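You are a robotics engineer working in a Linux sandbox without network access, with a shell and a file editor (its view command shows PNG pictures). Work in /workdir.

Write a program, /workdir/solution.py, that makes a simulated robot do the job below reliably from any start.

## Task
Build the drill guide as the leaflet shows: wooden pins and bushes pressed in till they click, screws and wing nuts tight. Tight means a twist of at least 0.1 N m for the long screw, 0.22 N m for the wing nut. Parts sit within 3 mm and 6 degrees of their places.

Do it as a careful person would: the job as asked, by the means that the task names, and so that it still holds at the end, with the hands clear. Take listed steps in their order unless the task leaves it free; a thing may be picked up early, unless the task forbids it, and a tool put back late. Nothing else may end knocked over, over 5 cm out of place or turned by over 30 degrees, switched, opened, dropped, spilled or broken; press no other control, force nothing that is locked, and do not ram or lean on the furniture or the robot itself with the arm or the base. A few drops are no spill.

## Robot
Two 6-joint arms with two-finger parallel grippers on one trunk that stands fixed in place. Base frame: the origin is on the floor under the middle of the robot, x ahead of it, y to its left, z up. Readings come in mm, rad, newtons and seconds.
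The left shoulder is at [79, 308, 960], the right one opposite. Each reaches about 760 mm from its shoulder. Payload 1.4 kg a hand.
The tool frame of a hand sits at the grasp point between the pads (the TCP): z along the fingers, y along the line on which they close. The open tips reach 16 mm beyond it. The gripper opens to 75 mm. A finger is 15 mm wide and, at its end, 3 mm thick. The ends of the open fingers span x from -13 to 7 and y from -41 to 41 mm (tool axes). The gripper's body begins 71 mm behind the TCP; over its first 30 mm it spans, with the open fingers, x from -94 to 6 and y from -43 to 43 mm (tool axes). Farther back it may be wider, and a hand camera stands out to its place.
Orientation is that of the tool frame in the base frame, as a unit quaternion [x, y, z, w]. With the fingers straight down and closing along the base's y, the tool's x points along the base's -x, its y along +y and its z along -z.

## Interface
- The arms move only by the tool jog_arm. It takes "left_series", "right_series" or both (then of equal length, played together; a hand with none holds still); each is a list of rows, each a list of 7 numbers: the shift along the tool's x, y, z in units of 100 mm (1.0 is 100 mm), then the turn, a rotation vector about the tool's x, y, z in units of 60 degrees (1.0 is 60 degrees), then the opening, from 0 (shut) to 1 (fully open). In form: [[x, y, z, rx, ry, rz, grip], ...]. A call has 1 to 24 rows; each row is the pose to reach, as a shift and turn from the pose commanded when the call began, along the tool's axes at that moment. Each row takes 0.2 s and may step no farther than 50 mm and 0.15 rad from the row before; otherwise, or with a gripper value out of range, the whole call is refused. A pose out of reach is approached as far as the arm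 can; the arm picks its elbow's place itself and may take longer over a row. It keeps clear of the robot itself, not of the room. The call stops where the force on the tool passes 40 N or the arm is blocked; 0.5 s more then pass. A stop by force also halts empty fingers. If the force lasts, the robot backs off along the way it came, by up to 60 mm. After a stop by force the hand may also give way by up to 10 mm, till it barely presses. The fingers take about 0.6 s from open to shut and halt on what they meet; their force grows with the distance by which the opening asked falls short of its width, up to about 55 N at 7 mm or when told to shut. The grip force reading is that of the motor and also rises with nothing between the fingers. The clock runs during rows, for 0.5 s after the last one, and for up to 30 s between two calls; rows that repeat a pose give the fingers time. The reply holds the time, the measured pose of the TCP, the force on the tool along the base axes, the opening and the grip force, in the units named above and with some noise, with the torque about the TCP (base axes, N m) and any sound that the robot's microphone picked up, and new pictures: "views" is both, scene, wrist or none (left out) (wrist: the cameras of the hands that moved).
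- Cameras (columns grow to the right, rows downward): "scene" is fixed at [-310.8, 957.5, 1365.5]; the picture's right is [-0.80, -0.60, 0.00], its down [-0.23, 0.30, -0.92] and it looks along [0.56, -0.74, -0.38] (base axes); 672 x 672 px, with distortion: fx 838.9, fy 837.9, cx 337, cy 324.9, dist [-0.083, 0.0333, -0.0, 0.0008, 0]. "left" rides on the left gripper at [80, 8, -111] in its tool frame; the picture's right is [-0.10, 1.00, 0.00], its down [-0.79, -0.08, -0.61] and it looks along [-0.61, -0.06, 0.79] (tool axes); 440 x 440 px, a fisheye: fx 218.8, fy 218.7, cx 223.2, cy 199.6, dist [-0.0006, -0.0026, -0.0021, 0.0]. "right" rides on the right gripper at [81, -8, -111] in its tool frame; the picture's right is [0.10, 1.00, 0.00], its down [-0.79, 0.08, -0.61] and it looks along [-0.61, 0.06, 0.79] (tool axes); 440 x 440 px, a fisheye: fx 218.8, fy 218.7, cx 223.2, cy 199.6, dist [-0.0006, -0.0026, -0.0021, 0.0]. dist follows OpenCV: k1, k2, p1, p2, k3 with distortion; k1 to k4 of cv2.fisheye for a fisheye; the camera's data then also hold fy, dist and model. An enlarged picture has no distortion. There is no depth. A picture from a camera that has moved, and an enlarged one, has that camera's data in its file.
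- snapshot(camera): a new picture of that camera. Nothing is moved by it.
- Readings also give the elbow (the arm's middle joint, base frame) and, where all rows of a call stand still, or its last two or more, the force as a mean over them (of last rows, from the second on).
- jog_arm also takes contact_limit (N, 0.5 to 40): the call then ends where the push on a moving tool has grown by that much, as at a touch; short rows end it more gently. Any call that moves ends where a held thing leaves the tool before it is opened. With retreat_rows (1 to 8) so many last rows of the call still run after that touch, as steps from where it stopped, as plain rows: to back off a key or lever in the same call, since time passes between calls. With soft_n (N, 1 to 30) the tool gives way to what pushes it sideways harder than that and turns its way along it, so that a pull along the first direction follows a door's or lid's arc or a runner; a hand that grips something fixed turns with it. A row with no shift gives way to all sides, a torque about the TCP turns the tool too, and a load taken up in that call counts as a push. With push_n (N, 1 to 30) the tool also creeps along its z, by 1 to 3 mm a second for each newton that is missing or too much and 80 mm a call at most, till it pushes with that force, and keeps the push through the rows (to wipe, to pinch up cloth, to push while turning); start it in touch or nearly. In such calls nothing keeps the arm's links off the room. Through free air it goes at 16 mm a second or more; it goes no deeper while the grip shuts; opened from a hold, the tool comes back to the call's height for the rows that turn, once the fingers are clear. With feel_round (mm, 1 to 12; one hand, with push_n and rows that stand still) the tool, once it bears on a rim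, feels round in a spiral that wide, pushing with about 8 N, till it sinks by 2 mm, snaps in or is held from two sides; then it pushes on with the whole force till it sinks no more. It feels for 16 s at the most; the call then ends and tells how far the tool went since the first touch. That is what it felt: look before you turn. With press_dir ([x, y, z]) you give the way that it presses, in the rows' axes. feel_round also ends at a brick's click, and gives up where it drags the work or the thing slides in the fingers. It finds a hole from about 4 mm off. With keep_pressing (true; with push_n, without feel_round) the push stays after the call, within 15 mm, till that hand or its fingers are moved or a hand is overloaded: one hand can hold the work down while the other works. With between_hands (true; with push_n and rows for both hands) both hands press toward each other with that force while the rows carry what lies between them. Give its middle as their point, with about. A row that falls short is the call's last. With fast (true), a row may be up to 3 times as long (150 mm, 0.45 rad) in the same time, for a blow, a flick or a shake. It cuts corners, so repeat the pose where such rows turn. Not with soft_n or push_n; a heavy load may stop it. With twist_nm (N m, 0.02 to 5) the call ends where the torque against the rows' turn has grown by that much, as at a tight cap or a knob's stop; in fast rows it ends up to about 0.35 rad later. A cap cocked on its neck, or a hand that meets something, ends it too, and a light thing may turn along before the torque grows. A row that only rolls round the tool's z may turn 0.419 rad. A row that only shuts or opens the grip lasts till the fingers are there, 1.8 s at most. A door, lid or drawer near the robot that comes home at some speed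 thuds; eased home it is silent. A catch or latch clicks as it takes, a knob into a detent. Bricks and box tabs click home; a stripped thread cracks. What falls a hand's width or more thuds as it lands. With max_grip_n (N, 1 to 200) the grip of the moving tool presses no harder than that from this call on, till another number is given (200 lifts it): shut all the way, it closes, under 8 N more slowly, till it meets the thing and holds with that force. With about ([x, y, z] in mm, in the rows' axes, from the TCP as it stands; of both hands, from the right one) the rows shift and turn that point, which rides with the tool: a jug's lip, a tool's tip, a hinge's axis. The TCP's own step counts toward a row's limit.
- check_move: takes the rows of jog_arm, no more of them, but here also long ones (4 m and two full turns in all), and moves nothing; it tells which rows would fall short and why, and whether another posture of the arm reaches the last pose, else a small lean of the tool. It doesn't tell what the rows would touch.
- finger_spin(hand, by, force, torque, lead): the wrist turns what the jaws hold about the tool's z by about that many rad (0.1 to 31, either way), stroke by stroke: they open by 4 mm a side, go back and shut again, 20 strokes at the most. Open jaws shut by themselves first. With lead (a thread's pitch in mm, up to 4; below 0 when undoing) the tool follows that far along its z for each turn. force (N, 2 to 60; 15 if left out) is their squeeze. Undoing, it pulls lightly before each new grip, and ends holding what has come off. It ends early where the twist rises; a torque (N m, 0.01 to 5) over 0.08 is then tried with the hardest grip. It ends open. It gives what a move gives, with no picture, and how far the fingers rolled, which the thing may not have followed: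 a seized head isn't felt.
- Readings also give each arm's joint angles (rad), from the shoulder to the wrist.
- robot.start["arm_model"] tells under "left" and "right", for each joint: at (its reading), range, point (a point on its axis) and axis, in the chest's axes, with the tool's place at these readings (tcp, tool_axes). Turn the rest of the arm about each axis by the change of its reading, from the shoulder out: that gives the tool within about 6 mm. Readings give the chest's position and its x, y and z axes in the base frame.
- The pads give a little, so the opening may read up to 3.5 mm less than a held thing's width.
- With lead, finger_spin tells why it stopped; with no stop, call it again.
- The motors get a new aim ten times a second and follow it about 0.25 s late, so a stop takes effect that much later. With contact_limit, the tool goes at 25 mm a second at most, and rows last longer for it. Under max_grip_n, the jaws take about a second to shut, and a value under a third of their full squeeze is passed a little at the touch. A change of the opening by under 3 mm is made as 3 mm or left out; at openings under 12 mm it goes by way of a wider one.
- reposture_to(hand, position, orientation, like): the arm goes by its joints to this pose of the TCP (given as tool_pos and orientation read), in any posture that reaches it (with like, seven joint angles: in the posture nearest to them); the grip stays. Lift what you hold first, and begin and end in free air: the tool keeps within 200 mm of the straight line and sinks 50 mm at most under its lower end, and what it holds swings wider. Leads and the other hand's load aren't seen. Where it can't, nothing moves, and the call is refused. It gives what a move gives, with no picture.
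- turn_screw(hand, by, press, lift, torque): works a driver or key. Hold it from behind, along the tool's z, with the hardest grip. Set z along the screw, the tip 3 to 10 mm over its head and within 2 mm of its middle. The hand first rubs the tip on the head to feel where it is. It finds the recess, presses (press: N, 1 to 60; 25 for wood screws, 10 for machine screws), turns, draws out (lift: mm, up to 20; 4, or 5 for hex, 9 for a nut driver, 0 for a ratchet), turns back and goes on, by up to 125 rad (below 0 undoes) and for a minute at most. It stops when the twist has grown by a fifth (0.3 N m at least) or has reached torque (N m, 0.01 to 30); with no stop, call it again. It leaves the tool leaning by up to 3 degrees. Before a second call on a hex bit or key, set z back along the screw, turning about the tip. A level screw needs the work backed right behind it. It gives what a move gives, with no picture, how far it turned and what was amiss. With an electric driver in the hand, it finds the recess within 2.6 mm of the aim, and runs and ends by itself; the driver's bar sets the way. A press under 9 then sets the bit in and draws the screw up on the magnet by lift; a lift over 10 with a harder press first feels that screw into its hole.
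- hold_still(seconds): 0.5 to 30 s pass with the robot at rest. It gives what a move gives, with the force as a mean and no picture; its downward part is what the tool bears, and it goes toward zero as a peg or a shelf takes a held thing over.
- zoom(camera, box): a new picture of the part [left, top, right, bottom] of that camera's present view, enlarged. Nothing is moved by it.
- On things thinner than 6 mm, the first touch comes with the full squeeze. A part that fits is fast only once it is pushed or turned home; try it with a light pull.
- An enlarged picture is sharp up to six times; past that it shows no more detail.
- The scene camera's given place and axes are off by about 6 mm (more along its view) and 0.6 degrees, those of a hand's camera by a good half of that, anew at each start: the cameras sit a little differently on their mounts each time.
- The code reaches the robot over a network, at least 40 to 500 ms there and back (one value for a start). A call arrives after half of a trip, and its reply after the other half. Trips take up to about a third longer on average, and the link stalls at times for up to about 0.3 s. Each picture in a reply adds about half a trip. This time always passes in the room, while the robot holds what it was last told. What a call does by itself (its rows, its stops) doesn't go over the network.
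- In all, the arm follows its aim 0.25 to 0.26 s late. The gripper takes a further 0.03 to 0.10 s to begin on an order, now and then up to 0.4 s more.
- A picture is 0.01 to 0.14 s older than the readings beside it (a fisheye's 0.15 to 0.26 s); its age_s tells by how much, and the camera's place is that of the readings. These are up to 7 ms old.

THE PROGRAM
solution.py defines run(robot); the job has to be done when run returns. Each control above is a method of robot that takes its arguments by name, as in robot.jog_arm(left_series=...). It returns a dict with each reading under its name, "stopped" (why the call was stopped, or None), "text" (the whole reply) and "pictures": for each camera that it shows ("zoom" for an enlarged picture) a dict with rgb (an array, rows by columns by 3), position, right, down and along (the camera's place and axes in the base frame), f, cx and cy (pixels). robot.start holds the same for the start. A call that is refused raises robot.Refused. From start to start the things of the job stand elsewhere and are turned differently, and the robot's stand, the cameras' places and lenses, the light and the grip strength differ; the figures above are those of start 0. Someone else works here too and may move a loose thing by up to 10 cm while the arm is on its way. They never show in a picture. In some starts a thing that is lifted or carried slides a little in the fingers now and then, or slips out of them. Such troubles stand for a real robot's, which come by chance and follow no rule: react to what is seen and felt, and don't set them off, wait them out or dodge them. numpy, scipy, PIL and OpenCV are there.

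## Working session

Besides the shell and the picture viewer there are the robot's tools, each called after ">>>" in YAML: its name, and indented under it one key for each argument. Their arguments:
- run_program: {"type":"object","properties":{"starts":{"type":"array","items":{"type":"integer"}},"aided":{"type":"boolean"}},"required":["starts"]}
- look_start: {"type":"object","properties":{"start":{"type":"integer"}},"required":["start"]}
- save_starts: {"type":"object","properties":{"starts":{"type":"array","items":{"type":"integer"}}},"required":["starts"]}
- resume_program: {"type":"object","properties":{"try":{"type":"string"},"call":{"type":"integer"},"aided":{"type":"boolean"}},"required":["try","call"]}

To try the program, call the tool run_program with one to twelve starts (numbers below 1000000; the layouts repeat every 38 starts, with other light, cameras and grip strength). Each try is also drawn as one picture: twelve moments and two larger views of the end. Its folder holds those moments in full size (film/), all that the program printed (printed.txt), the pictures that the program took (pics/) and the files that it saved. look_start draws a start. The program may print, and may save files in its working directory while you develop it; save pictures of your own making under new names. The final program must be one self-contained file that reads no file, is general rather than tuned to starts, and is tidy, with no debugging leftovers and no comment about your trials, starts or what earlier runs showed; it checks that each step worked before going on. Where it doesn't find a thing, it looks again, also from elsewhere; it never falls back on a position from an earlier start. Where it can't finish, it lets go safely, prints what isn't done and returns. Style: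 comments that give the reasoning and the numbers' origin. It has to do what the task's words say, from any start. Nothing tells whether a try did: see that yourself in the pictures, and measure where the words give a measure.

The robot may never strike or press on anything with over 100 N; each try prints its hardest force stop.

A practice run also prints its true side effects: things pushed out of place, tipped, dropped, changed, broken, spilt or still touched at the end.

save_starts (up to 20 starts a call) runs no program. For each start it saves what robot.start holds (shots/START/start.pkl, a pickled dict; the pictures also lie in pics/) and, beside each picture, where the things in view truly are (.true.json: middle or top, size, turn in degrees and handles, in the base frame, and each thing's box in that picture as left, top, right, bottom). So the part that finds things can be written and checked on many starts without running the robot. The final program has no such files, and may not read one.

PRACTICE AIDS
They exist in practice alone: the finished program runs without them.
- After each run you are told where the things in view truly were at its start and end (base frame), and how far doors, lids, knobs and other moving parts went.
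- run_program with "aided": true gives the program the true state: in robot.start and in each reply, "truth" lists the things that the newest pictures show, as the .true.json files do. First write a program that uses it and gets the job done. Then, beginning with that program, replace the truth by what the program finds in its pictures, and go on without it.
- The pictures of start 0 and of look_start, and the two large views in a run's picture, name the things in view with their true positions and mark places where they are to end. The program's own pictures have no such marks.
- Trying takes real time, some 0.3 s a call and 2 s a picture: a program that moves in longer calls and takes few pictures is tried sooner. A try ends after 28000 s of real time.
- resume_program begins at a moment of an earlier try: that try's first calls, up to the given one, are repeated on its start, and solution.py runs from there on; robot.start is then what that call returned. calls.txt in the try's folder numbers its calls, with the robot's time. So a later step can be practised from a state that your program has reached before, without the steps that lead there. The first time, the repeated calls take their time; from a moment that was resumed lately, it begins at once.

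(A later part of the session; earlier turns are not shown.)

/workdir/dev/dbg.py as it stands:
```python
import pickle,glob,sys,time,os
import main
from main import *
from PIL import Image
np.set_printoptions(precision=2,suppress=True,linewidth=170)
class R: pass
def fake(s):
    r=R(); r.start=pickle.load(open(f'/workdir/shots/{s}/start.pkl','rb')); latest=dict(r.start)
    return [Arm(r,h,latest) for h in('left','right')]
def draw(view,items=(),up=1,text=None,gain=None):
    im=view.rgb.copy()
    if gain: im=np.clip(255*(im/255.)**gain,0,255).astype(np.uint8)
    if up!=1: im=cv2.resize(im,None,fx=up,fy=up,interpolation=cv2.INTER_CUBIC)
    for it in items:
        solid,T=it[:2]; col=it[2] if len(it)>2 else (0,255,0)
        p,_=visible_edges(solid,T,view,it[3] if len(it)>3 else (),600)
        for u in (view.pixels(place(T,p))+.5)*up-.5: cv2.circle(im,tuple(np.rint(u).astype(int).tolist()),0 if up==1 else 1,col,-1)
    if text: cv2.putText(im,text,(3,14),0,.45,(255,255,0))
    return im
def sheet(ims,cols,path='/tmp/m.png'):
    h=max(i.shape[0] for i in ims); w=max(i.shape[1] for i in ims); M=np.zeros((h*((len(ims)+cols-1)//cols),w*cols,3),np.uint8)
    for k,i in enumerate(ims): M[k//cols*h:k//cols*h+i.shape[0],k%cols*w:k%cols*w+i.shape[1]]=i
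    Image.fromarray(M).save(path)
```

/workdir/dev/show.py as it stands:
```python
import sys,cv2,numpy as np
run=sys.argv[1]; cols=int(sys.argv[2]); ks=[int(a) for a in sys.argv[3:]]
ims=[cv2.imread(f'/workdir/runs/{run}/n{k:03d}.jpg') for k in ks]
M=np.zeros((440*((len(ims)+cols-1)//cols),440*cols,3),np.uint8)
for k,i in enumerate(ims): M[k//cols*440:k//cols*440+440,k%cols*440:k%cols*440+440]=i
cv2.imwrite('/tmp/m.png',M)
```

```bash
cd /workdir; cat src/88_search* src/90_job*; cat dev/ex.py
```

```text
# ======================================================================================
# Looking for what is missing
# ======================================================================================

def look_from(cell, point, height, swing=0):
    """Brings a hand over a point, if it can the nearer one and turned aside by `swing` degrees. Returns its arm."""
    arms = sorted(cell.arms, key=lambda arm: np.linalg.norm(point - arm.base()))
    for arm, aside in itertools.product(arms, (0, -45, 45, -90, 90)):
        T = cell.viewpoint(arm, *(point + height * Z), np.degrees(heading(point - arm.base())) + swing + aside, 10)
        if T is not None:
            cell.travel(arm, T, 75)
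            return arm
    raise NoWay(f"no camera gets a view of the place {point.round()}")


def views_round(cell, point):
    """Pictures of all within 12 cm of a point. The camera trails the fingers, so they go beyond it."""
    points = [np.clip(point + (x, y, 0), (400, -490, MAT), (600, 400, MAT)) for x, y in ((-10, 0), (40, 75), (110, 0), (40, -75))]
    return [look_from(cell, point, 110).snapshot() for point in points]


def work_shape(cell):
    """The board with the slabs that are built onto it, as one shape."""
    slabs = [thing for thing in cell.things if thing is cell.board or thing.seat and thing.kind in SLABS]
    return Solid.joined([(thing.solid, inverse(cell.board.pose) @ thing.pose) for thing in slabs])


def seek_work(cell, views):
    """Looks for the board at its known place and up to 10 cm from there."""
    board, solid = cell.board, work_shape(cell)
    held = [(arm.held.solid, arm.pose() @ arm.hold) for arm in cell.arms if arm.held]
    riders = [thing for thing in cell.things if thing.seat and thing.kind not in SLABS]

    def best(guesses):
        fits = [slab_fit(solid, T, views, held + [(thing.solid, T @ inverse(board.pose) @ thing.pose) for thing in riders], 4)
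                for T in search(solid, guesses, views, grid(18, 3), held, keep=4, most=120)]
        return max(fits, key=lambda result: result[1])

    T, support = best([board.pose @ flat_pose(0, 0, 0, yaw) for yaw in np.radians((-3, -1.5, 0, 1.5, 3))])
    if support < 0.6:
        far = best([board.pose @ flat_pose(*point, yaw) for point in grid(90, 30) for yaw in np.radians(np.arange(-12, 13, 3))])
        T, support = far if far[1] > support + 0.1 else (T, support)
    note("seek", (views[0], solid, T), support, (T - board.pose)[:3, 3], np.degrees(heading(T[:3, 0])))
    if support > SURE_SLAB:
        cell.move(board, T)


def slab_guesses(cell, slab, views):
    """Poses of a slab, the best borne out first: by its colour or its holes, and round where it last was."""
    if slab.kind == "plate":
        found = [[find_pattern(view, dark_spots(view), PLATE_HOLES, top + 12, 9) for view in views] for top in (MAT, MAT + 21)]
        rough = [commonest([T for T, *_ in filter(None, level)]) for level in found if any(level)]
    else:
        rough = [T for T in [find_slab(views, slab.kind)] if T is not None]
    settled = [settle_slab(work_shape(cell) if slab is cell.board else slab.solid, T, views) for T in rough + [slab.pose]]
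    if slab is not cell.board:  # one that has fallen may lie on the other slabs, and not level
        fallen = [flat_pose(*(slab.pose[:3, 3] + point)[:2], MAT + height, heading(slab.pose[:3, 0]) + yaw) for point in grid(50, 40)
                  for height in (0, 12, 21, 33, 45) for yaw in np.radians(np.arange(-12, 13, 3))]
        settled += [fit(slab.solid, T, views, freedom(4 * np.eye(3), 0.04 * np.eye(3)), 4)
                    for T in search(slab.solid, fallen, views, grid(27, 3), keep=6, most=120)]
    note("slab guesses", [(place(T, slab.solid.middle).round(), round(tilt_of(T)), round(support, 2)) for T, support in settled])
    return [T for T, _ in sorted(settled, key=lambda result: -result[1])[:3]]


def look_for(cell, thing, views):
    """Moves a thing to where the pictures show one that is not known. Each such place is checked from close by."""
    if thing.kind in SLABS:
        guesses = slab_guesses(cell, thing, views)
    else:
        holders = [pose(point) for point in HOLDERS.get(thing.kind, ()) if np.hypot(*(thing.middle - point)[:2]) < 30]
        guesses = holders + [found.pose for found in find_parts(cell, thing.kind, 4, views, on_slabs=True)]
    last = thing.pose
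    for T in guesses:
        cell.move(thing, T)
        # Of many places that are tried, one may well look a little like the part. A pin has little contrast.
        if look_at(cell, look_from(cell, thing.middle, 100 if thing.kind in SLABS else 45), thing, 0.4 if thing.kind == "pin" else 0.55):
            thing.lost = False
            return True
    cell.move(thing, last)
    return False


def fallen_in(cell, thing):
    """Whether a part that was lost over the seat that is to be filled next is in that seat."""
    for seat in [seat for seat in SEATS if all(other.seat is not seat for other in cell.things)][:1]:
        home, last = cell.board.pose @ seat.local, thing.pose
        if seat.kind == thing.kind and np.hypot(*(thing.middle - home[:3, 3])[:2]) < 20:
            thing.seat, thing.pose = seat, nearest_alike(thing.kind, home, last)
            thing.lost = False
            if measure(cell, look_from(cell, thing.middle, 45), thing) is not None:
                return True
            thing.seat, thing.pose, thing.lost = None, last, True
    return False


def find_again(cell, thing):
    """Looks round a lost thing's last place, then everywhere. A small part that is not found is struck off."""
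    views = views_round(cell, thing.middle)
    if read_plan(distance_plan(cell.board.pieces), thing.middle) < 40:  # it may be the board that has moved
        seek_work(cell, views)
    if fallen_in(cell, thing):
        return
    if thing.kind not in SLABS:
        cell.things.remove(thing)
    if not (look_for(cell, thing, views) or look_for(cell, thing, tour(cell))):
        raise Trouble(f"the {thing.kind} is nowhere to be seen")
    if thing.kind not in SLABS:
        cell.things.append(thing)


def next_part(cell, seat):
    """The loose part that is likely to get to a seat most easily. If none is known, one is looked for."""
    things = [thing for thing in cell.all(seat.kind) if not thing.seat]
    if not things:
        things = [Thing(seat.kind, cell.board.pose)]
        if not look_for(cell, things[0], tour(cell)):
            raise Trouble(f"no {seat.kind} is to be seen")
        cell.things += things
    goal = place(cell.board.pose, seat.local[:3, 3])
    return min(things, key=lambda thing: 200 * thing.failures + 2 * min(tilt_of(thing.pose), 90) + np.linalg.norm(thing.middle - goal))


# ======================================================================================
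# The job
# ======================================================================================

def take_stock(cell):
    """Calibrates the arms and finds the parts. Pins and washers are first looked for in their holders."""
    cell.things = []
    for arm in cell.arms:
        arm.errors = 0 * arm.errors
        arm.anchor()
    views, fingers = survey(cell)
    cell.things = [Thing(kind, T) for kind, T in calibrate(cell, views, fingers).items()]
    cell.things += [Thing(kind, pose(point)) for kind, points in HOLDERS.items() for point in points]
    # The plainest first: what is known is left out of the search for the rest.
    for kind in ("stop block", "blue bush", "red bush", "index pin", "wing nut", "screw"):
        cell.things += find_parts(cell, kind, sum(seat.kind == kind for seat in SEATS), views)
    note("stock", -1, [(t.kind, *t.middle.round().tolist(), round(tilt_of(t.pose))) for t in cell.things], cell)


def height_in_seat(cell, thing, arm=None):
    """How high a part stands over its seat. It is looked at from several sides before it counts as lost."""
    for swing in (0, -40, 40) if arm is None else (None, 0, -40, 40):
        if swing is not None:
            arm = look_from(cell, thing.middle, 45, swing)
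        height = measure(cell, arm, thing)
        if height is not None:
            return height
    thing.seat = None
    raise Lost(thing, "is not in its seat")


def put_in(cell, thing, seat):
    """Sets a part loosely into a seat. Returns how high it stands there."""
    arm, target = deliver(cell, thing, seat)
    setting, arm.heard = Setting(cell, arm, seat, target), ""
    if not any(setting.set_in() for _ in range(3)):
        thing.failures += 1
        raise Trouble(f"the {seat.kind} does not go in")
    let_go(cell, arm, arm.width() + 12)
    thing.seat, thing.clicked, thing.failures = seat, "snap" in arm.heard, 0
    thing.pose = nearest_alike(seat.kind, cell.board.pose @ seat.local, thing.pose)
    return height_in_seat(cell, thing, arm)


def build_in(cell, seat):
    """Fills a seat and makes its part fast. Called again after trouble, it goes on where it was."""
    seated = [thing for thing in cell.things if thing.seat is seat]
    thing = seated[0] if seated else next_part(cell, seat)
    height = height_in_seat(cell, thing) if seated else put_in(cell, thing, seat)
    if seat.kind not in SLABS and not thing.clicked and (height > 11 or np.hypot(*(thing.middle - seat.mouth(cell))[:2]) > 2.5):
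        note("astray", height, thing.middle - seat.mouth(cell))
        height = put_in(cell, thing, seat)  # it hangs on an edge or stands beside its hole: no push would help
    if seat.kind == "screw":
        done = height < 11 and tighten_screw(cell, thing)
    elif seat.kind == "wing nut":
        done = tighten_nut(cell, thing)
    elif seat.kind == "pin" or "bush" in seat.kind:
        height = height if thing.clicked else press(cell, thing, min(32 + 7 * thing.failures, 46))
        # A click may have gone unheard: a part that lies flush after three hard pushes is home.
        done = thing.clicked or thing.failures >= 2 and height < 1
    else:
        done = height < 1.5 or press(cell, thing, min(12 + 8 * thing.failures, 28)) < 2.5
    if not done:
        thing.failures += 1
        raise Trouble(f"the {seat.kind} is not home")
    thing.fast, thing.pose = True, nearest_alike(seat.kind, cell.board.pose @ seat.local, thing.pose)


def free_hands(cell):
    """Puts down what the hands hold, and opens them where they are shut on something fixed."""
    for arm in cell.arms:
        thing = arm.held
        if thing and arm.width() < 1.5:
            thing.pose, thing.lost, arm.held = let_down(cell, thing.kind, arm.pose() @ arm.hold, thing), True, None
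        if arm.held:
            arm.rise(32)  # it may be in a hole or over a stud
            set_aside(cell, arm)
        elif arm.opening == 0:
            let_go(cell, arm, arm.width() + 12)


def persist(cell, robot, step, *arguments):
    """Does a step. After trouble the hands are freed, lost things are found, and it is begun anew."""
    cell.caution, cell.left.barred, cell.right.barred = 1.0, [], []
    for _ in range(12):
        try:
            free_hands(cell)
            for thing in [thing for thing in cell.things if thing.lost]:
                find_again(cell, thing)
            step(cell, *arguments)
            return True
        except (Trouble, robot.Refused, ValueError, IndexError) as trouble:  # the last two: a search had nothing to choose from
            print(f"Trouble: {trouble}")
            note("TROUBLE", trouble)
            if isinstance(trouble, NoWay):
                cell.caution *= 0.6
    return False


def stand_clear(cell):
    for arm in cell.arms:
        cell.park(arm)


def run(robot):
    cell, undone = Cell(robot), list(SEATS)
    if persist(cell, robot, take_stock):
        for seat in SEATS:
            # The board is drawn near before the first step, and again once fence and plate are on it.
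            if seat is SEATS[0] or seat is SEATS[4]:
                persist(cell, robot, bring_board)
                cell.lane = []
            if not persist(cell, robot, build_in, seat):
                break
            undone.remove(seat)
            note("DONE", SEATS.index(seat), seat.kind, cell)
    for thing in cell.things:
        thing.lost = False
    persist(cell, robot, stand_clear)
    print(f"Not done: {', '.join(seat.kind for seat in undone)}." if undone else "The drill guide is built.")
"""dev-only: restore a saved cell in a resumed run; notes go to the printout and to picture sheets"""
import sys,time,pickle; sys.path.insert(0,'/workdir/dev')
import main
from main import *
from rec import *
from dbg import draw,sheet
np.set_printoptions(precision=1,suppress=True,linewidth=170)
IMS=[]; STATE={'quiet':()}
def note(*what):
    out=[]; pics=[]
    for w in what:
        if isinstance(w,Cell): keep(w,'s%s'%what[1],quiet=True); out.append('t=%.0f cpu=%.0f'%(w.left.latest['time'],time.process_time()))
        elif isinstance(w,list) and len(w) and isinstance(w[0],View): pass
        elif isinstance(w,tuple) and len(w) and isinstance(w[0],View): pics.append(w)
        elif isinstance(w,(float,np.floating)): out.append('%.2f'%w)
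        else: out.append(str(w))
    r=STATE.get('r'); line=f"[{r.n if r else ''}] "+' '.join(out)
    for w in pics:
        items=[(w[i],w[i+1],c) for i,c in zip(range(1,len(w),2),((0,255,0),(255,0,255),(0,255,255)))]
        IMS.append(cv2.resize(draw(w[0],items,text=line[:50]),(440,440))); line+=f' #{len(IMS)-1}'
        cv2.imwrite(f'n{len(IMS)-1:03d}.jpg',IMS[-1][...,::-1]); 
        if STATE.get('views') and len(w)>1:
            v=copy.copy(w[0]); v.field=None; v.arm=None; pickle.dump((what[:2] if isinstance(what[1],str) else what[:1],v,w[2]),open(f'v{len(IMS)-1:03d}.pk','wb'))
        if STATE.get('lean'): IMS[-1]=None
    if r: r.log.write('  NOTE '+line+'\n'); r.log.flush()
    if str(what[0]) not in STATE['quiet']: print(line)
main.note=note
def restore(robot,path,n=None):
    d=pickle.load(open(path,'rb')); cell=d['cell']; r=Rec(robot,n or d['n']); STATE['r']=r
    pad(cell)
    latest=cell.left.latest; latest.update(robot.start)
    for a in cell.arms:
        a.robot=r; a.latest=latest; a.free=getattr(a,"free",0.); a.heard=""; a.span=a.width()
        if n or not d.get('aims'): a.anchor()
    for t in cell.things: t.failures=getattr(t,"failures",0); t.lost=getattr(t,"lost",False); t.solid=SOLIDS[t.kind]; t.seat=getattr(t,'seat',None); t.pose=pose(t.pose[:3,3],Rotation.from_matrix(t.pose[:3,:3]).as_matrix())
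    return cell,r,d
def keep(cell,name,quiet=False,**kw):
    r=cell.left.robot; lat=cell.left.latest; pics=lat.pop('pictures',None); save(dict(cell=cell,n=r.n,aims=True,**kw),name+'.pk')
    if not quiet: note('state',name,'call',r.n)
def desc(T): return np.r_[T[:3,3],np.degrees(turn_vector(T))]
def extra(arm):
    t=arm.latest['text']; return [l[:110] for l in t.split('\n') if not l.startswith(('left_','right_','chest','time','left joints','right joints','stops so far'))]
def kinds(cell,kind): return [t for t in cell.things if t.kind==kind]
def load_view(arm,stem,width=28):
    import json
    d=json.load(open(stem+'.json')); d['rgb']=cv2.imread(stem+'.png')[...,::-1].copy(); arm.latest[f'{arm.name}_gripper_width']=width
    if 'dist' not in d and 'zoom' not in stem: d={**arm.lens,**d}
    return View(arm,d)
def unpickle(path):
    d=pickle.load(open(path,'rb'))
    for t in d['cell'].things: t.solid=SOLIDS[t.kind]; t.failures=0; t.lost=False
    pad(d["cell"])
    return d
def pad(cell):
    cell.lane=getattr(cell,'lane',[]); cell.caution=getattr(cell,'caution',1.0)
    for a in cell.arms: a.barred=getattr(a,"barred",[]); a.adrift=False
    for t in cell.things: t.clicked=getattr(t,'clicked',False); t.seat=getattr(t,'seat',None)
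    for a in cell.arms: a.free=getattr(a,'free',0.); a.heard=''; a.held=getattr(a,'held',None)
    for a in cell.arms: a.mat_colour=getattr(a,'mat_colour',np.array([4.9,4.9,4.8]))
    for t in cell.things: t.fast=getattr(t,'fast',bool(t.seat))
    for a in cell.arms: a.errors=np.r_[a.errors,np.zeros(len(ERROR_SPREAD)-len(a.errors))]

QUIET=('lower','slide','push','in hand','work','look','stroke','state','pressed','high','plan','grip','felt','hop','pushed','wiggled','caught','HEARD','stock','pulled','calibrated','DONE','floor','fence','astray')
def whole(robot,quiet=QUIET):
    """the whole job with a log"""
    r=Rec(robot); STATE.update(r=r,quiet=quiet,lean=True); main.print=lambda *a:note('SAY',*a) if not str(a[0]).startswith('Trouble') else None
    try: main.run(r)
    finally: note('END','t=%.0f cpu=%.0f'%(r.time,time.process_time()))
def onward(robot,path,quiet=QUIET,last=19):
    """the rest of the job from a kept state"""
    cell,r,d=restore(robot,path); STATE.update(quiet=quiet,lean=True); main.print=lambda *a:None
    for i,seat in enumerate(SEATS[:last+1]):
        if i<=int(os.path.basename(path)[1:-3]): continue
        if i in(0,4): persist(cell,r,bring_board)
        if not persist(cell,r,build_in,seat): break
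        note('DONE',i,seat.kind,cell)
    for t in cell.things: t.lost=False
    persist(cell,r,stand_clear); note('END',i)

class Enough(BaseException): pass
def trial(robot,seats=range(20),cap=4300,tries=5,before=None,quiet=QUIET):
    """the job, or some of its seats; a seat that fails is skipped; ends at a simulated time"""
    import traceback
    r=Rec(robot); STATE.update(r=r,quiet=quiet+('seek',),lean=True); main.print=lambda *a:None
    cell=Cell(r)
    def keep_on(step,*args):
        cell.caution,cell.left.barred,cell.right.barred=1.0,[],[]
        for _ in range(tries):
            if r.time>cap: raise Enough
            try:
                free_hands(cell)
                for t in [t for t in cell.things if t.lost]: find_again(cell,t)
                step(cell,*args); return True
            except (Trouble,r.Refused) as e:
                note('TROUBLE',e)
                if isinstance(e,NoWay): cell.caution*=0.6
            except Exception: note('BUG',traceback.format_exc()[-700:])
        return False
    try:
        keep_on(take_stock)
        for i in seats:
            if i in (0,4) or (i>4 and 4 not in seats and i==min(k for k in seats if k>4)): keep_on(bring_board); cell.lane=[]
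            if i==0 and before: keep_on(before)
            if keep_on(build_in,SEATS[i]): note('DONE',i,SEATS[i].kind,cell)
            else:
                note('FAILED',i,SEATS[i].kind)
                if i<4: break
    except Enough: note('CAP')
    try:
        for t in cell.things: t.lost=False
        free_hands(cell); stand_clear(cell)
    finally: note('END','t=%.0f cpu=%.0f'%(r.time,time.process_time()))
def start_number():
    import re
    m=re.search(r'start(\d+)',os.getcwd()); return int(m.group(1)) if m else -1
def washer_flat(cell):
    t=cell.all('washer')[0]
    if t.middle[2]>748: note('washer to mat',move_to(cell,t,stands_aside(cell,t,t.pose)),t.middle)
def survey_views(run):
    """the cell as the survey left it, and the survey's pictures"""
    import glob
    d='/workdir/runs/'+run; cell=unpickle(d+'/s-1.pk')['cell']; views=[]
    fs=sorted(glob.glob(d+'/pics/*.png'),key=lambda f:int(os.path.basename(f).split('_')[0])); zooms=0
    for f in fs[4:]:
        cam=f[:-4].split('_')[-1]
        if cam=='zoom':
            zooms+=1
            if zooms==6: break
            continue
        views.append(load_view(getattr(cell,cam),f[:-4],75))
    for a in cell.arms: a.mat_colour=mat_colour([v for v in views if v.arm is a])
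    return cell,views
def noted_views(run,pattern):
    """(match, view, the notes after it) for each note that matches; the view is the newest picture then"""
    import glob,re
    d='/workdir/runs/'+run; cell=unpickle(d+'/s-1.pk')['cell']
    fs=sorted(glob.glob(d+'/pics/*.png'),key=lambda f:int(os.path.basename(f).split('_')[0]))[3:]
    L=open(d+'/log.txt').read().replace('np.float64','').split('\n'); k=-1; w={'l':75,'r':75}; out=[]
    for i,l in enumerate(L):
        p=l.split()
        if len(p)>2 and p[0].isdigit():
            if p[1] in('zoom','snapshot'): k+=1; h=p[2]
            else:
                m=re.search(r' w=([\d.]+)',l)
                if m: w[p[2]]=float(m.group(1))
        m=re.search(pattern,l) if 'NOTE' in l else None
        if m: out.append((m,(lambda f=fs[k][:-4],h=h,wd=w[h]:load_view(cell.left if h=='l' else cell.right,f,wd)),[x for x in L[i+1:i+200] if 'NOTE' in x and ' lower ' not in x]))
    return cell,out
```

```bash
cd /workdir; cat src/55_survey*; cat dev/notes.sh dev/calls.sh; ls runs | tail -30
```

```text
# ======================================================================================
# The survey: where the arms stand, and how their readings are off
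# ======================================================================================

# Hand poses (x, y, z, yaw, lean) that between them see all the mat from some 200 mm, and
# that spread each joint over the angles at which it will work.
VIEWPOINTS = {
    "left": [(410, 330, 850, 15, 0), (500, 340, 850, -10, 22), (440, 228, 830, 90, -28), (440, 190, 870, 75, 25),
             (505, 200, 845, 0, 18), (400, 228, 825, 0, 48), (400, 170, 850, -10, -5), (470, 200, 825, -60, 45),
             (440, 200, 880, -95, -25), (510, 70, 850, -20, 20), (400, 20, 850, -25, 5), (430, -30, 825, -110, -25),
             (450, 40, 870, -80, 30), (470, -20, 870, -35, 22), (560, -40, 825, -40, 35),
             (600, 10, 845, -25, 15), (550, -140, 840, -45, 15)],
    "right": [(400, -470, 850, -15, 0), (520, -460, 850, 0, 20), (480, -420, 825, -10, 45), (515, -340, 850, 10, 15),
              (400, -330, 850, 15, 0), (400, -250, 825, 0, 48), (440, -170, 880, -70, 30), (440, -150, 830, -90, -28),
              (400, -200, 880, 80, -15), (560, -200, 825, 20, 35), (530, -160, 870, 5, 30), (590, -90, 845, 25, 15),
              (410, -90, 860, 30, 5), (450, -20, 870, 25, 20), (400, 60, 870, 55, 10), (440, 200, 830, 70, 35)],
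}


def adjust(arms, sightings, poses):
    """Fits the arms' errors, and the flat poses of the loose things, to all sightings at once.

    A sighting is (view, name, points, pixels, normals, weights): points of the thing `name`
    (one in `poses`, the "bench" or the "hand") were seen at these pixels, measured along the
    normals. The spread of the errors is the prior. Returns the median miss in pixels.
    """
    size = len(ERROR_SPREAD)
    first = {key: i * size for i, key in enumerate(arms)}
    first.update({name: len(arms) * size + 3 * i for i, name in enumerate(poses)})
    prior = np.diag(np.r_[np.ones(len(arms) * size), np.full(3 * len(poses), 1e-6)])
    for i in range(2 * len(arms) - 2):  # both arms stand on one trunk: their feet shift alike, within 8 mm
        prior[np.ix_([i, size + i], [i, size + i])] += (ERROR_SPREAD[i] / 8) ** 2 * np.array([[1, -1], [-1, 1]])
    nudges = [flat_pose(*step[:2], 0, step[2] / 100) for step in 0.001 * np.eye(3)]
    for _ in range(8):
        errors = np.concatenate([arm.errors / ERROR_SPREAD for arm in arms] + [np.zeros(3 * len(poses))])
        normal_matrix, gradient, misses, cameras = prior.copy(), prior @ errors, [], {}
        for view, name, points, pixels, normals, weights in sightings:
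            if view not in cameras:
                varied = view.arm.errors + 0.001 * np.eye(size + 1, size, -1) * ERROR_SPREAD
                cameras[view] = [inverse((np.eye(4) if name == "hand" else view.arm.flange(view.q, view.torques, e))
                                         @ view.arm.mount @ view.arm.seat(e)) for e in varied]
            T = poses.get(name, np.eye(4))
            variants = [back @ T for back in cameras[view]] + [cameras[view][0] @ T @ nudge for nudge in nudges]
            miss, *others = (((project(view.lens, place(V, points)) - pixels) * normals).sum(1) for V in variants)
            slope = np.zeros((len(miss), len(prior)))
            slope[:, first[view.arm]:first[view.arm] + size] = (others[:size] - miss).T / 0.001
            if name in poses:
                slope[:, first[name]:first[name] + 3] = (others[size:] - miss).T / 0.001
            trust = weights / np.sqrt(1 + (miss / 0.5) ** 2)  # a far miss is likely a mismatch
            normal_matrix += slope.T * trust @ slope
            gradient += slope.T * trust @ miss
            misses.append(miss)
        change = -np.linalg.solve(normal_matrix, gradient)
        for arm in arms:
            arm.errors = arm.errors + change[first[arm]:first[arm] + size] * ERROR_SPREAD
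        for name in poses:
            x, y, yaw = change[first[name]:first[name] + 3]
            poses[name] = poses[name] @ flat_pose(x, y, 0, yaw / 100)
    return np.median(abs(np.concatenate(misses)))


def hole_sighting(view, name, holes, pixels):
    """Hole centres as a sighting: each is measured across and down the picture."""
    return (view, name, np.repeat(holes, 2, 0), np.repeat(pixels, 2, 0),
            np.tile(np.eye(2), (len(holes), 1)), np.full(2 * len(holes), 4.0))


def find_bench(cell):
    """Looks for the racks from above all tall things; that tells roughly where the arms stand."""
    arm = cell.left
    for x, y in ((400, 230), (440, 300), (350, 130), (440, 130), (350, 350)):
        arm.follow(arm.line(pose((x, y, 965), hand_axes(0, 3)), 40), wait=3)
        view = arm.snapshot()
        found = find_pattern(view, dark_spots(view), RACK_HOLES, RACK_HOLES[0, 2], 7, yaw_limit=0.5)
        if found:
            adjust([arm], [hole_sighting(view, "bench", *found[1:])], {})
            cell.right.errors[:2] = arm.errors[:2]
            return
    raise Trouble("the racks are nowhere to be seen")


def commonest(poses):
    """The pose that most of the others agree with."""
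    return max(poses, key=lambda A: sum(gap(A, B)[0] < 25 and gap(A, B)[1] < 0.2 for B in poses))


def find_slab(views, kind):
    """The rough pose of the board (pale wood) or the fence (dark wood), from a plan of its colour."""
    solid = SOLIDS[kind]
    red, green, blue = cv2.GaussianBlur(mosaic(views, MAT + 20)[0], (0, 0), 1.5).transpose(2, 0, 1)
    # Both woods are at least 0.12 redder than the mat; paint is far redder still.
    wood, dark = (red - blue > 0.07) & (red - green < 0.4), red - 1.15 * green > 0.14
    likely = wood & (dark if kind == "fence" else ~dark)
    likely = cv2.resize((likely & (PLAN_Y < 330)).astype(np.float32), None, fx=0.5, fy=0.5, interpolation=cv2.INTER_AREA)
    x, y = np.mgrid[-200:201:2, -200:201:2]
    best = []
    for yaw in np.radians(np.arange(-45, 45, 1.5)):
        beyond = np.maximum(abs(x * np.cos(yaw) + y * np.sin(yaw)) - solid.high[0],
                            abs(y * np.cos(yaw) - x * np.sin(yaw)) - solid.high[1])
        template = np.where(beyond < 0, 1, np.where(beyond < 14, -0.8, 0)).astype(np.float32)
        score = cv2.filter2D(likely, -1, template, borderType=cv2.BORDER_CONSTANT) / (beyond < 0).sum()
        i, j = np.unravel_index(score.argmax(), score.shape)
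        best.append((score[i, j], PLAN_X[2 * i], PLAN_Y[2 * j], MAT, yaw))
    return flat_pose(*max(best)[1:]) if max(best)[0] > 0.3 else None


def settle_slab(solid, T, views):
    """A slab's pose from a rough one, and how well the pictures bear it out."""
    guesses = [T @ flat_pose(0, 0, 0, yaw) for yaw in np.radians(np.arange(-5, 5.1, 1))]
    T = search(solid, guesses, views, grid(16, 2), most=200)[0]
    return fit(solid, T, views, freedom((5 * X, 5 * Y), (0.03 * Z,)), 3)


def edge_sightings(view, poses, rough):
    """Matches the edges of all big things. rough: first shift the whole scene onto the picture."""
    solids = {"bench": (BENCH, np.eye(4)), **{name: (SOLIDS[name], T) for name, T in poses.items()}}
    offset = np.eye(4)
    if rough:
        scene = Solid.joined(solids.values())
        scene.middle = view.eye + 180 * view.pose[:3, 2]
        offset = search(scene, [offset], [view], grid(24, 2, *view.pose[:3, :2].T), most=400)[0]
        offset = fit(scene, offset, [view], freedom(4 * np.eye(3), 0.02 * np.eye(3)), 4)[0]
    sightings = []
    for name, (solid, T) in solids.items():
        cover = [(other, offset @ there) for other, there in solids.values() if other is not solid]
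        points, normals = visible_edges(solid, offset @ T, view, cover, 400)
        near = view.scale(place(T, points)) > 0.6
        points, normals = points[near], normals[near]
        if len(points) >= 8:
            pixels = view.pixels(place(offset @ T, points))
            way, worth = nearest_edges(view, pixels, normals, 1.5)
            sightings.append((view, name, points, pixels + way[:, None] * normals, normals, 0.7 * worth ** 2))
    return sightings


def finger_sightings(arm):
    """The fingertips at two openings: the known way between them tells how far off they are."""
    sightings, offset = [], np.eye(4)
    for opening in (14, 45, 75):
        # Their rounded corners make the tips look shorter than they are.
        tips = Solid([piece - (0.7, 0, 2.5) for piece in finger_pieces(arm.grip(opening))[::3]], spacing=0.6)
        tips.samples = tips.samples[tips.samples[:, 2] > -6]
        view = arm.close_up(place(arm.pose(), tips.samples[:, :3]), 8)
        T = search(tips, [view.tool @ offset], [view], grid(2 if sightings else 10, 0.7, *view.pose[:3, :2].T), None)[0]
        T, support = fit(tips, T, [view], freedom(4 * np.eye(3)), 2, None)
        if support < 0.4:
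            raise Trouble(f"the {arm.name} camera does not show its fingertips")
        offset = inverse(view.tool) @ T
        points, normals = visible_edges(tips, T, view, None)
        pixels = view.pixels(place(T, points))
        way, worth = nearest_edges(view, pixels, normals, 1.5)
        sightings.append((view, "hand", points, pixels + way[:, None] * normals, normals, worth ** 2))
    return sightings


def tour(cell, arms=None):
    """Pictures from all over the mat."""
    views = []
    for arm in arms or cell.arms:
        for viewpoint in VIEWPOINTS[arm.name]:
            T = cell.viewpoint(arm, *viewpoint)
            if T is not None:
                cell.travel(arm, T, 75)
                views.append(arm.snapshot())
    return views


def survey(cell):
    """Takes pictures all over the mat, and of the fingertips against the pale board."""
    find_bench(cell)
    views, fingers = [], []
    for arm in cell.arms:
        views += tour(cell, [arm])
        cell.travel(arm, cell.viewpoint(arm, 500, 60 * arm.side - 112, 850, -25 * arm.side, 15))
        fingers += finger_sightings(arm)
    return views, fingers


def calibrate(cell, views, fingers):
    """Calibrates both arms: first on the patterns of holes, then on all edges of the big things.

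    Returns the poses of board, fence and plate.
    """
    sightings, plates = [], []
    for view in views:
        spots = dark_spots(view)
        racks = find_pattern(view, spots, RACK_HOLES, RACK_HOLES[0, 2], 7, yaw_limit=0.3)
        plate = find_pattern(view, spots, PLATE_HOLES, MAT + 12, 9)
        if racks and np.linalg.norm(place(racks[0], RACK_HOLES[5, :3]) - RACK_HOLES[5, :3]) < 60:
            sightings.append(hole_sighting(view, "bench", *racks[1:]))
        if plate:
            sightings.append(hole_sighting(view, "plate", *plate[1:]))
            plates.append(plate[0])
    poses = {"plate": commonest(plates)} if plates else {}
    adjust(cell.arms, sightings + fingers, poses)
    for view in views:
        view.update()
    for arm in cell.arms:
        arm.mat_colour = mat_colour([view for view in views if view.arm is arm])
    for kind in ("board", "fence"):
        T = find_slab(views, kind)
        if T is not None:
            poses[kind] = settle_slab(SOLIDS[kind], T, views)[0]
    for rough in (True, True, False, False):
        sightings = [sighting for view in views for sighting in edge_sightings(view, poses, rough)]
        miss = adjust(cell.arms, sightings + fingers, poses)
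        for view in views:
            view.update()
    note("calibrated", miss, cell.left.errors[:3], cell.right.errors[:3], [slab_fit(SOLIDS[k], T, views)[1].round(2) for k, T in poses.items()])
    for kind in SLABS:
        if kind not in poses or slab_fit(SOLIDS[kind], poses[kind], views)[1] < 0.4:
            raise Trouble(f"the {kind} is nowhere to be seen")
    return poses


#!/bin/bash
# notes.sh RUN FROM TO [exclude-regex]: the notes between two call numbers
grep NOTE /workdir/runs/$1/log.txt | sed 's/  NOTE //; s/np.float64//g; s/  */ /g; s/\[ /[/g; s/ \]/]/g' | awk -v a=$2 -v b=$3 '{n=substr($1,2)+0; if(n>=a&&n<=b)print}' | grep -Ev "^\[[0-9]+\] (${4:-lower|push }|stock)" | cut -c1-${W:-170}
#!/bin/bash
# calls.sh RUN FROM TO
grep -v NOTE /workdir/runs/$1/log.txt | awk -v a=$2 -v b=$3 '$1>=a&&$1<=b' | sed "s/jog_arm //; s/ {} / /; s/ T=\[[^]]*\]//; s/, / /g; s/{}//; s/-0.0/0/g; s/\.0\b//g" | cut -c1-${W:-150}
074_start10
074_start11
074_start12
074_start13
074_start15
074_start19
074_start3
074_start6
074_start7
074_start8
074_start9
075_start3
076_start3
077_start3
078_start44
078_start51
079_start0
080_start1
081_start14
081_start16
081_start17
081_start18
081_start2
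081_start4
081_start41
081_start44
081_start47
081_start49
081_start5
081_start51
```

```bash
cd /workdir; grep -n "TROUBLE\|DONE\|FAILED\|CAP\|END" runs/081_start14/log.txt | cut -c1-170 | head -70
```

```text
588:  NOTE [414] DONE 0 pin t=701 cpu=87
743:  NOTE [502] DONE 1 pin t=834 cpu=93
800:  NOTE [533] DONE 2 fence t=875 cpu=94
870:  NOTE [570] DONE 3 plate t=918 cpu=95
1044:  NOTE [679] TROUBLE the screw is not where it was seen
1066:  NOTE [696] TROUBLE the board does not show where it was seen
1176:  NOTE [798] TROUBLE the board is nowhere to be seen
1285:  NOTE [899] TROUBLE the board is nowhere to be seen
1395:  NOTE [1001] TROUBLE the board is nowhere to be seen
1504:  NOTE [1102] TROUBLE the board is nowhere to be seen
1505:  NOTE [1102] FAILED 4 screw
1614:  NOTE [1203] TROUBLE the board is nowhere to be seen
1635:  NOTE [1219] TROUBLE no free way for the right hand
1637:  NOTE [1219] TROUBLE no free way for the right hand
1639:  NOTE [1219] TROUBLE no free way for the right hand
1641:  NOTE [1219] TROUBLE no free way for the right hand
1643:  NOTE [1219] TROUBLE no free way for the right hand
1644:  NOTE [1219] FAILED 5 screw
1646:  NOTE [1219] TROUBLE no free way for the right hand
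1648:  NOTE [1219] TROUBLE no free way for the right hand
1650:  NOTE [1219] TROUBLE no free way for the right hand
1652:  NOTE [1219] TROUBLE no free way for the right hand
1654:  NOTE [1219] TROUBLE no free way for the right hand
1656:  NOTE [1219] TROUBLE no free way for the right hand
1657:  NOTE [1219] FAILED 6 blue bush
1659:  NOTE [1219] TROUBLE no free way for the right hand
1661:  NOTE [1219] TROUBLE no free way for the right hand
1663:  NOTE [1219] TROUBLE no free way for the right hand
1665:  NOTE [1219] TROUBLE no free way for the right hand
1667:  NOTE [1219] TROUBLE no free way for the right hand
1669:  NOTE [1219] TROUBLE no free way for the right hand
1670:  NOTE [1219] FAILED 7 red bush
1672:  NOTE [1219] TROUBLE no free way for the right hand
1674:  NOTE [1219] TROUBLE no free way for the right hand
1676:  NOTE [1219] TROUBLE no free way for the right hand
1678:  NOTE [1219] TROUBLE no free way for the right hand
1680:  NOTE [1219] TROUBLE no free way for the right hand
1682:  NOTE [1219] TROUBLE no free way for the right hand
1683:  NOTE [1219] FAILED 8 blue bush
1788:  NOTE [1276] DONE 9 red bush t=2389 cpu=240
1893:  NOTE [1333] DONE 10 blue bush t=2462 cpu=242
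1895:  NOTE [1333] TROUBLE no free way for the right hand
1897:  NOTE [1333] TROUBLE no free way for the right hand
2029:  NOTE [1404] DONE 11 red bush t=2552 cpu=251
2046:  NOTE [1414] TROUBLE no free way for the right hand
2081:  NOTE [1436] TROUBLE no free way for the right hand
2210:  NOTE [1510] DONE 12 blue bush t=2704 cpu=267
2212:  NOTE [1510] TROUBLE no free way for the right hand
2341:  NOTE [1584] DONE 13 stop block t=2806 cpu=275
2347:  NOTE [1587] TROUBLE the stop block is not where it was seen
2438:  NOTE [1639] DONE 14 stop block t=2876 cpu=279
2440:  NOTE [1639] TROUBLE no free way for the right hand
2442:  NOTE [1639] TROUBLE no free way for the right hand
2444:  NOTE [1639] TROUBLE no free way for the right hand
2446:  NOTE [1639] TROUBLE no free way for the right hand
2448:  NOTE [1639] TROUBLE no free way for the right hand
2451:  NOTE [1639] TROUBLE no free way for the right hand
2452:  NOTE [1639] FAILED 15 washer
2454:  NOTE [1639] TROUBLE no free way for the right hand
2456:  NOTE [1639] TROUBLE no free way for the right hand
2458:  NOTE [1639] TROUBLE no free way for the right hand
2460:  NOTE [1639] TROUBLE no free way for the right hand
2462:  NOTE [1639] TROUBLE no free way for the right hand
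2465:  NOTE [1639] TROUBLE no free way for the right hand
2466:  NOTE [1639] FAILED 16 washer
2468:  NOTE [1639] TROUBLE no free way for the right hand
2470:  NOTE [1639] TROUBLE no free way for the right hand
2472:  NOTE [1639] TROUBLE no free way for the right hand
2474:  NOTE [1639] TROUBLE no free way for the right hand
2614:  NOTE [1725] TROUBLE no free way for the right hand
```

```bash
cd /workdir; dev/notes.sh 081_start14 570 700; echo; dev/notes.sh 081_start14 700 800 | cut -c1-220
```

```text
[570] work plate 0.75 [-0.2 3.4 0.] -0.58 #77
[570] high plate 0.76 [-0.4 -0.8 -0.2] #78
[570] DONE 3 plate t=918 cpu=95
[575] look board 0.77 [-1.5 -3.3 -0.2] 0.00 #79
[581] pulled [-29.3 -4. -0.] [2.1 0.1 -4.2] 7.00 [0.9, 0.7, -2.5]
[585] look board 0.75 [0.2 0.2 0.1] 0.00 #80
[589] look board 0.78 [-0.7 1.2 -0.5] 0.00 #81
[595] pulled [-25. -1.8 -0.] [2.1 -0.6 -1.2] 7.00 [3.2, -0.1, -1.1]
[599] look board 0.77 [-0.3 -0.5 -0.2] 0.00 #82
[599] plan screw [466.5 125.2 746.6] 86 [(13.5, 'r', 33, True), (25.8, 'l', 15, False)]
[603] look screw 0.54 [-0.3 2.5 2.2] 78.98 #83
[613] grip 4.20 11 [0.3 0.1 0.2] [-2.9 -3.1 -2.6]
[615] plan screw [466.3 127.7 748.8] 79 [(9.9, 'l', 33, True), (24.5, 'l', 21, False)]
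[620] look screw 0.60 [4.7 -1.8 -1.6] 83.79 #84
[620] plan screw [471. 125.8 747.2] 84 [(13.3, 'l', 33, True), (24.3, 'l', 15, False)]
[622] look screw 0.52 [-2.4 -3. 0.3] 82.99 #85
[622] plan screw [468.6 122.8 747.4] 83 [(25.7, 'l', 15, False)]
[624] look screw 0.72 [3.4 4.3 -0.7] 85.01 #86
[624] plan screw [472. 127.1 746.7] 85 [(13.6, 'l', 33, True), (24.3, 'l', 15, False)]
[626] look screw 0.56 [-0.8 -0.3 0.2] 84.34 #87
[636] grip 9.50 11 [-0.8 0.3 -0.5] [-0.3 -1.2 -2.]
[641] in hand screw 0.83 [0.7 0. -2.2] [0.7 -0.9 -0.1] #88
[641] work screw 0.81 [-0.9 -1.2 0.] 0.42 #89
[651] felt 1.58 2.90
[653] in hand screw 0.86 [0.3 -0.1 0.] [0.3 0.1 -0.3] #90
[653] work screw 0.81 [1.1 1.4 0.] 0.45 #91
[662] hop [0.4 -0.1 -13.] 12.24 [0. 0. 0.] [0.4 -0.3 -0.]
[665] pushed [-0.7 -0.3 -15.1] 13.30 #92
[672] work screw 0.79 [0.4 0.9 0.] 1.72 #93
[672] high screw 0.61 [3. -0.4 22.1] #94
[672] astray 22.09 [5.6 -0.1 4.9]
[672] plan screw [453.1 -30.3 799.7] 7 [(3.2, 'r', 15, True)]
[677] work screw 0.90 [-0.6 -0.3 0.] 0.68 #95
[677] high screw 0.60 [6. 2.2 31.7] #96
[677] plan screw [452.6 -29.7 809.5] 4 [(3.0, 'r', 21, True)]
[679] work screw 0.77 [0.9 -1.1 0.] 0.52 #97
[679] high screw 0.40 [5.6 7.3 36.] #98
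[679] TROUBLE the screw is not where it was seen
[693] seek 0.71 [-0.9 0.5 0.8] 0.36 #99
[695] work screw 0.13 [1.3 -1.6 0.] 22.43 #100
[696] seek 0.22 [117. -6.8 46.1] 20.48 #101
[696] work screw 0.11 [0.4 -0.5 0.] 22.53 #102
[696] TROUBLE the board does not show where it was seen

[710] seek 0.20 [94. -20.1 9.6] 15.40 #103
[710] slab guesses [(array([394., -111., 768.]), 0, (0.17)), (array([493., -24., 718.]), 65, (0.08))]
[712] look board 0.46 [9.3 1. 0.2] 0.00 #104
[714] look board 0.17 [-2.6 -5.1 -0.1] 64.82 #105
[794] slab guesses [(array([354., -114., 768.]), 0, (0.18)), (array([510., -14., 718.]), 65, (0.07))]
[796] look board 0.15 [11. -0.5 -0.] 0.00 #106
[798] look board 0.09 [-2.8 -3.2 -0.] 64.82 #107
[798] TROUBLE the board is nowhere to be seen
```

```bash
cd /workdir; python dev/show.py 081_start14 4 88 90 92 93 94 96 98 99; dev/calls.sh 081_start14 650 680
```

```text
650 l n=2 [-2.4 -1 1.8 0.2 0.1 0.2 0] -> t=1075.5 p=[491.1 -47 846.6] F=[-0.1 -1.2 2.5] w=9.5/58.7 {"left joints allow a turn about the tool's z of": 
651 l n=2 [-6.6 -1.2 3.2 0.3 -1.1 0.5 0] -> t=1076.4 p=[490.7 -47.3 846.2] F=[-1.3 3.3 3.4] w=9.5/58 {"left joints allow a turn about the tool's z of"
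652 l n=4 [20.8 -3.1 -12.6 -0.9 1 -1.3 0] -> t=1077.8 p=[487.5 -40.6 847.3] F=[2.3 -3.9 -0.5] w=9.5/57.7 {"left joints allow a turn about the tool's z
653 zoom l
654 l n=3 [0 -0.8 0.1 0.2 0 0.2 0] -> t=1079.1 p=[486.9 -39.6 847.7] F=[2.3 -4.4 -0.3] w=9.5/58.1 {"left joints allow a turn about the tool's z of": [
655 l n=2 [-2.4 0.3 1.8 0 0 0 0] -> t=1080.1 p=[487.1 -40.5 847.2] F=[1.6 -2.8 0.2] w=9.5/58.8 {"left joints allow a turn about the tool's z of": [0.3
656 l n=2 [-2.3 -0.4 2 0.1 0 0.1 0] -> t=1081.1 p=[487 -40.2 846.8] F=[0.1 -1.6 0.5] w=9.5/57.7 {"left joints allow a turn about the tool's z of": [0.
657 l n=2 [-2.3 -0.1 1.9 0.1 0 0 0] -> t=1082 p=[487.5 -40 846.6] F=[0.1 -1.5 1.2] w=9.5/57.9 {"left joints allow a turn about the tool's z of": [0.34
658 l n=2 [-2.5 -0.2 1.6 0.1 0 0.1 0] -> t=1083 p=[487.8 -40.6 846.5] F=[-0.3 -0.4 2] w=9.5/57.7 {"left joints allow a turn about the tool's z of": [0
659 l n=2 [-2.5 -0.7 1.7 0.2 0 0.2 0] -> t=1084 p=[488.1 -40.3 846.2] F=[-0.7 1.6 1.7] w=9.5/57.9 {"left joints allow a turn about the tool's z of": [
660 l n=2 [-2.7 -0.6 1.4 0.1 0 0.2 0] -> t=1085 p=[488 -40.3 841.3] F=[-0.3 -1.7 1.1] w=9.5/58.1 {"left joints allow a turn about the tool's z of": [0
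661 l n=2 [-4.3 -0.4 2.6 0.1 0 0.2 0] -> t=1085.9 p=[487 -40.7 834.5] F=[0.2 -1 0.5] w=9.5/58.4 {"left joints allow a turn about the tool's z of": [0.
662 l n=2 [-3.3 -0.3 2.6 0.1 0 0.1 0] -> t=1086.9 p=[487.6 -40.4 833.9] F=[-3.3 8.4 3.3] w=9.5/58 {"left joints allow a turn about the tool's z of": [
663 l n=2 [-18.2 -3.7 8.5 0.7 -3.2 1.4 0] -> t=1087.9 p=[487.1 -40.3 833] F=[3 -3.8 3.6] w=9.5/58.5 {"left joints allow a turn about the tool's z of":
664 l n=2 [-18.6 -4.1 9.3 0.8 -3.3 1.4 0] -> t=1088.8 p=[486.5 -40.6 831.8] F=[-0.6 1.5 7.4] w=9.2/58.3 {"left joints allow a turn about the tool's z 
665 zoom l
666 l n=4 [43.5 8.8 -27.1 -2.4 7.4 -3.6 0] -> t=1090.3 p=[487.4 -40.7 834.4] F=[-2 4 0.1] w=9.2/57.8 {"left joints allow a turn about the tool's z of"
667 l n=3 [0 0 0 0 0 0 0] {'max_grip_n': 12} -> t=1091.5 p=[487.6 -40.5 834.4] F=[0.4 -0.2 0.3] w=9.8/14.4 {"left joints allow a turn about the tool's
668 l n=3 [0 0 0 0 0 0 0] {'max_grip_n': 3} -> t=1092.7 p=[487.6 -40.4 834.4] F=[1.1 -1.7 0] w=10.1/6.4 {"left joints allow a turn about the tool's z 
669 l n=3 [0 0 0 0 0 0 15] {'max_grip_n': 200} -> t=1094 p=[487.7 -40.5 834.4] F=[-2.5 3.9 1.4] w=15.1/0.1 {"left joints allow a turn about the tool's
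670 l n=3 [0 0 0 0 0 0 21.2] -> t=1096.2 p=[487.5 -40.8 834.6] F=[0.3 -0.8 0.1] w=21/0.1 {"left joints allow a turn about the tool's z of": [0.349 -0.
671 l n=8 [22.1 -0.2 -14.1 0.1 0.5 0 21.2] -> t=1098.4 p=[487.6 -39.2 851.3] F=[0.5 -0.2 -1.2] w=21/0 {"left joints allow a turn about the tool's z of
672 zoom l
673 l n=24 [139 -309.6 73.1 37.4 -19 -71.5 21.2] -> t=1104.2 p=[452.4 293.6 940.6] F=[4.1 -1.9 0.2] w=21/0 {"left joints allow a turn about the tool's
674 l n=21 [155.7 -129.8 -17.6 26.5 -4.4 -65.2 21.2] -> t=1109 p=[269 375.6 975.5] F=[2 0.6 -0.4] w=21/0 {"left joints allow a turn about the tool's z
675 r n=24 [-209.2 203.3 85.8 -1.7 -11.9 -13.1 21] -> t=1114.4 p=[484.8 -101.9 896.2] F=[-4.1 -1.6 0] w=21.3/0 {"right joints allow a turn about the t
676 r n=8 [-21.1 64 50.2 -1.7 -3 -3 21] -> t=1116.6 p=[500.2 -30.8 853.6] F=[-4.4 -3.1 -0.5] w=21.3/0.1 {"right joints allow a turn about the tool's z
677 zoom r
678 r n=12 [0.2 -2.6 -10 -17.5 -4.6 -56.5 21] -> t=1120.1 p=[499.2 -33.1 857.5] F=[2.9 1.5 -0.6] w=21.3/0.1 {"right joints allow a turn about the tool
679 zoom r
680 r n=9 [10.4 18.7 0.4 12.5 8.5 41.9 75] -> t=1122.7 p=[480.4 -38.1 859] F=[-2.3 -2.3 -0.6] w=75/0.1 {"right joints allow a turn about the tool's z 
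```

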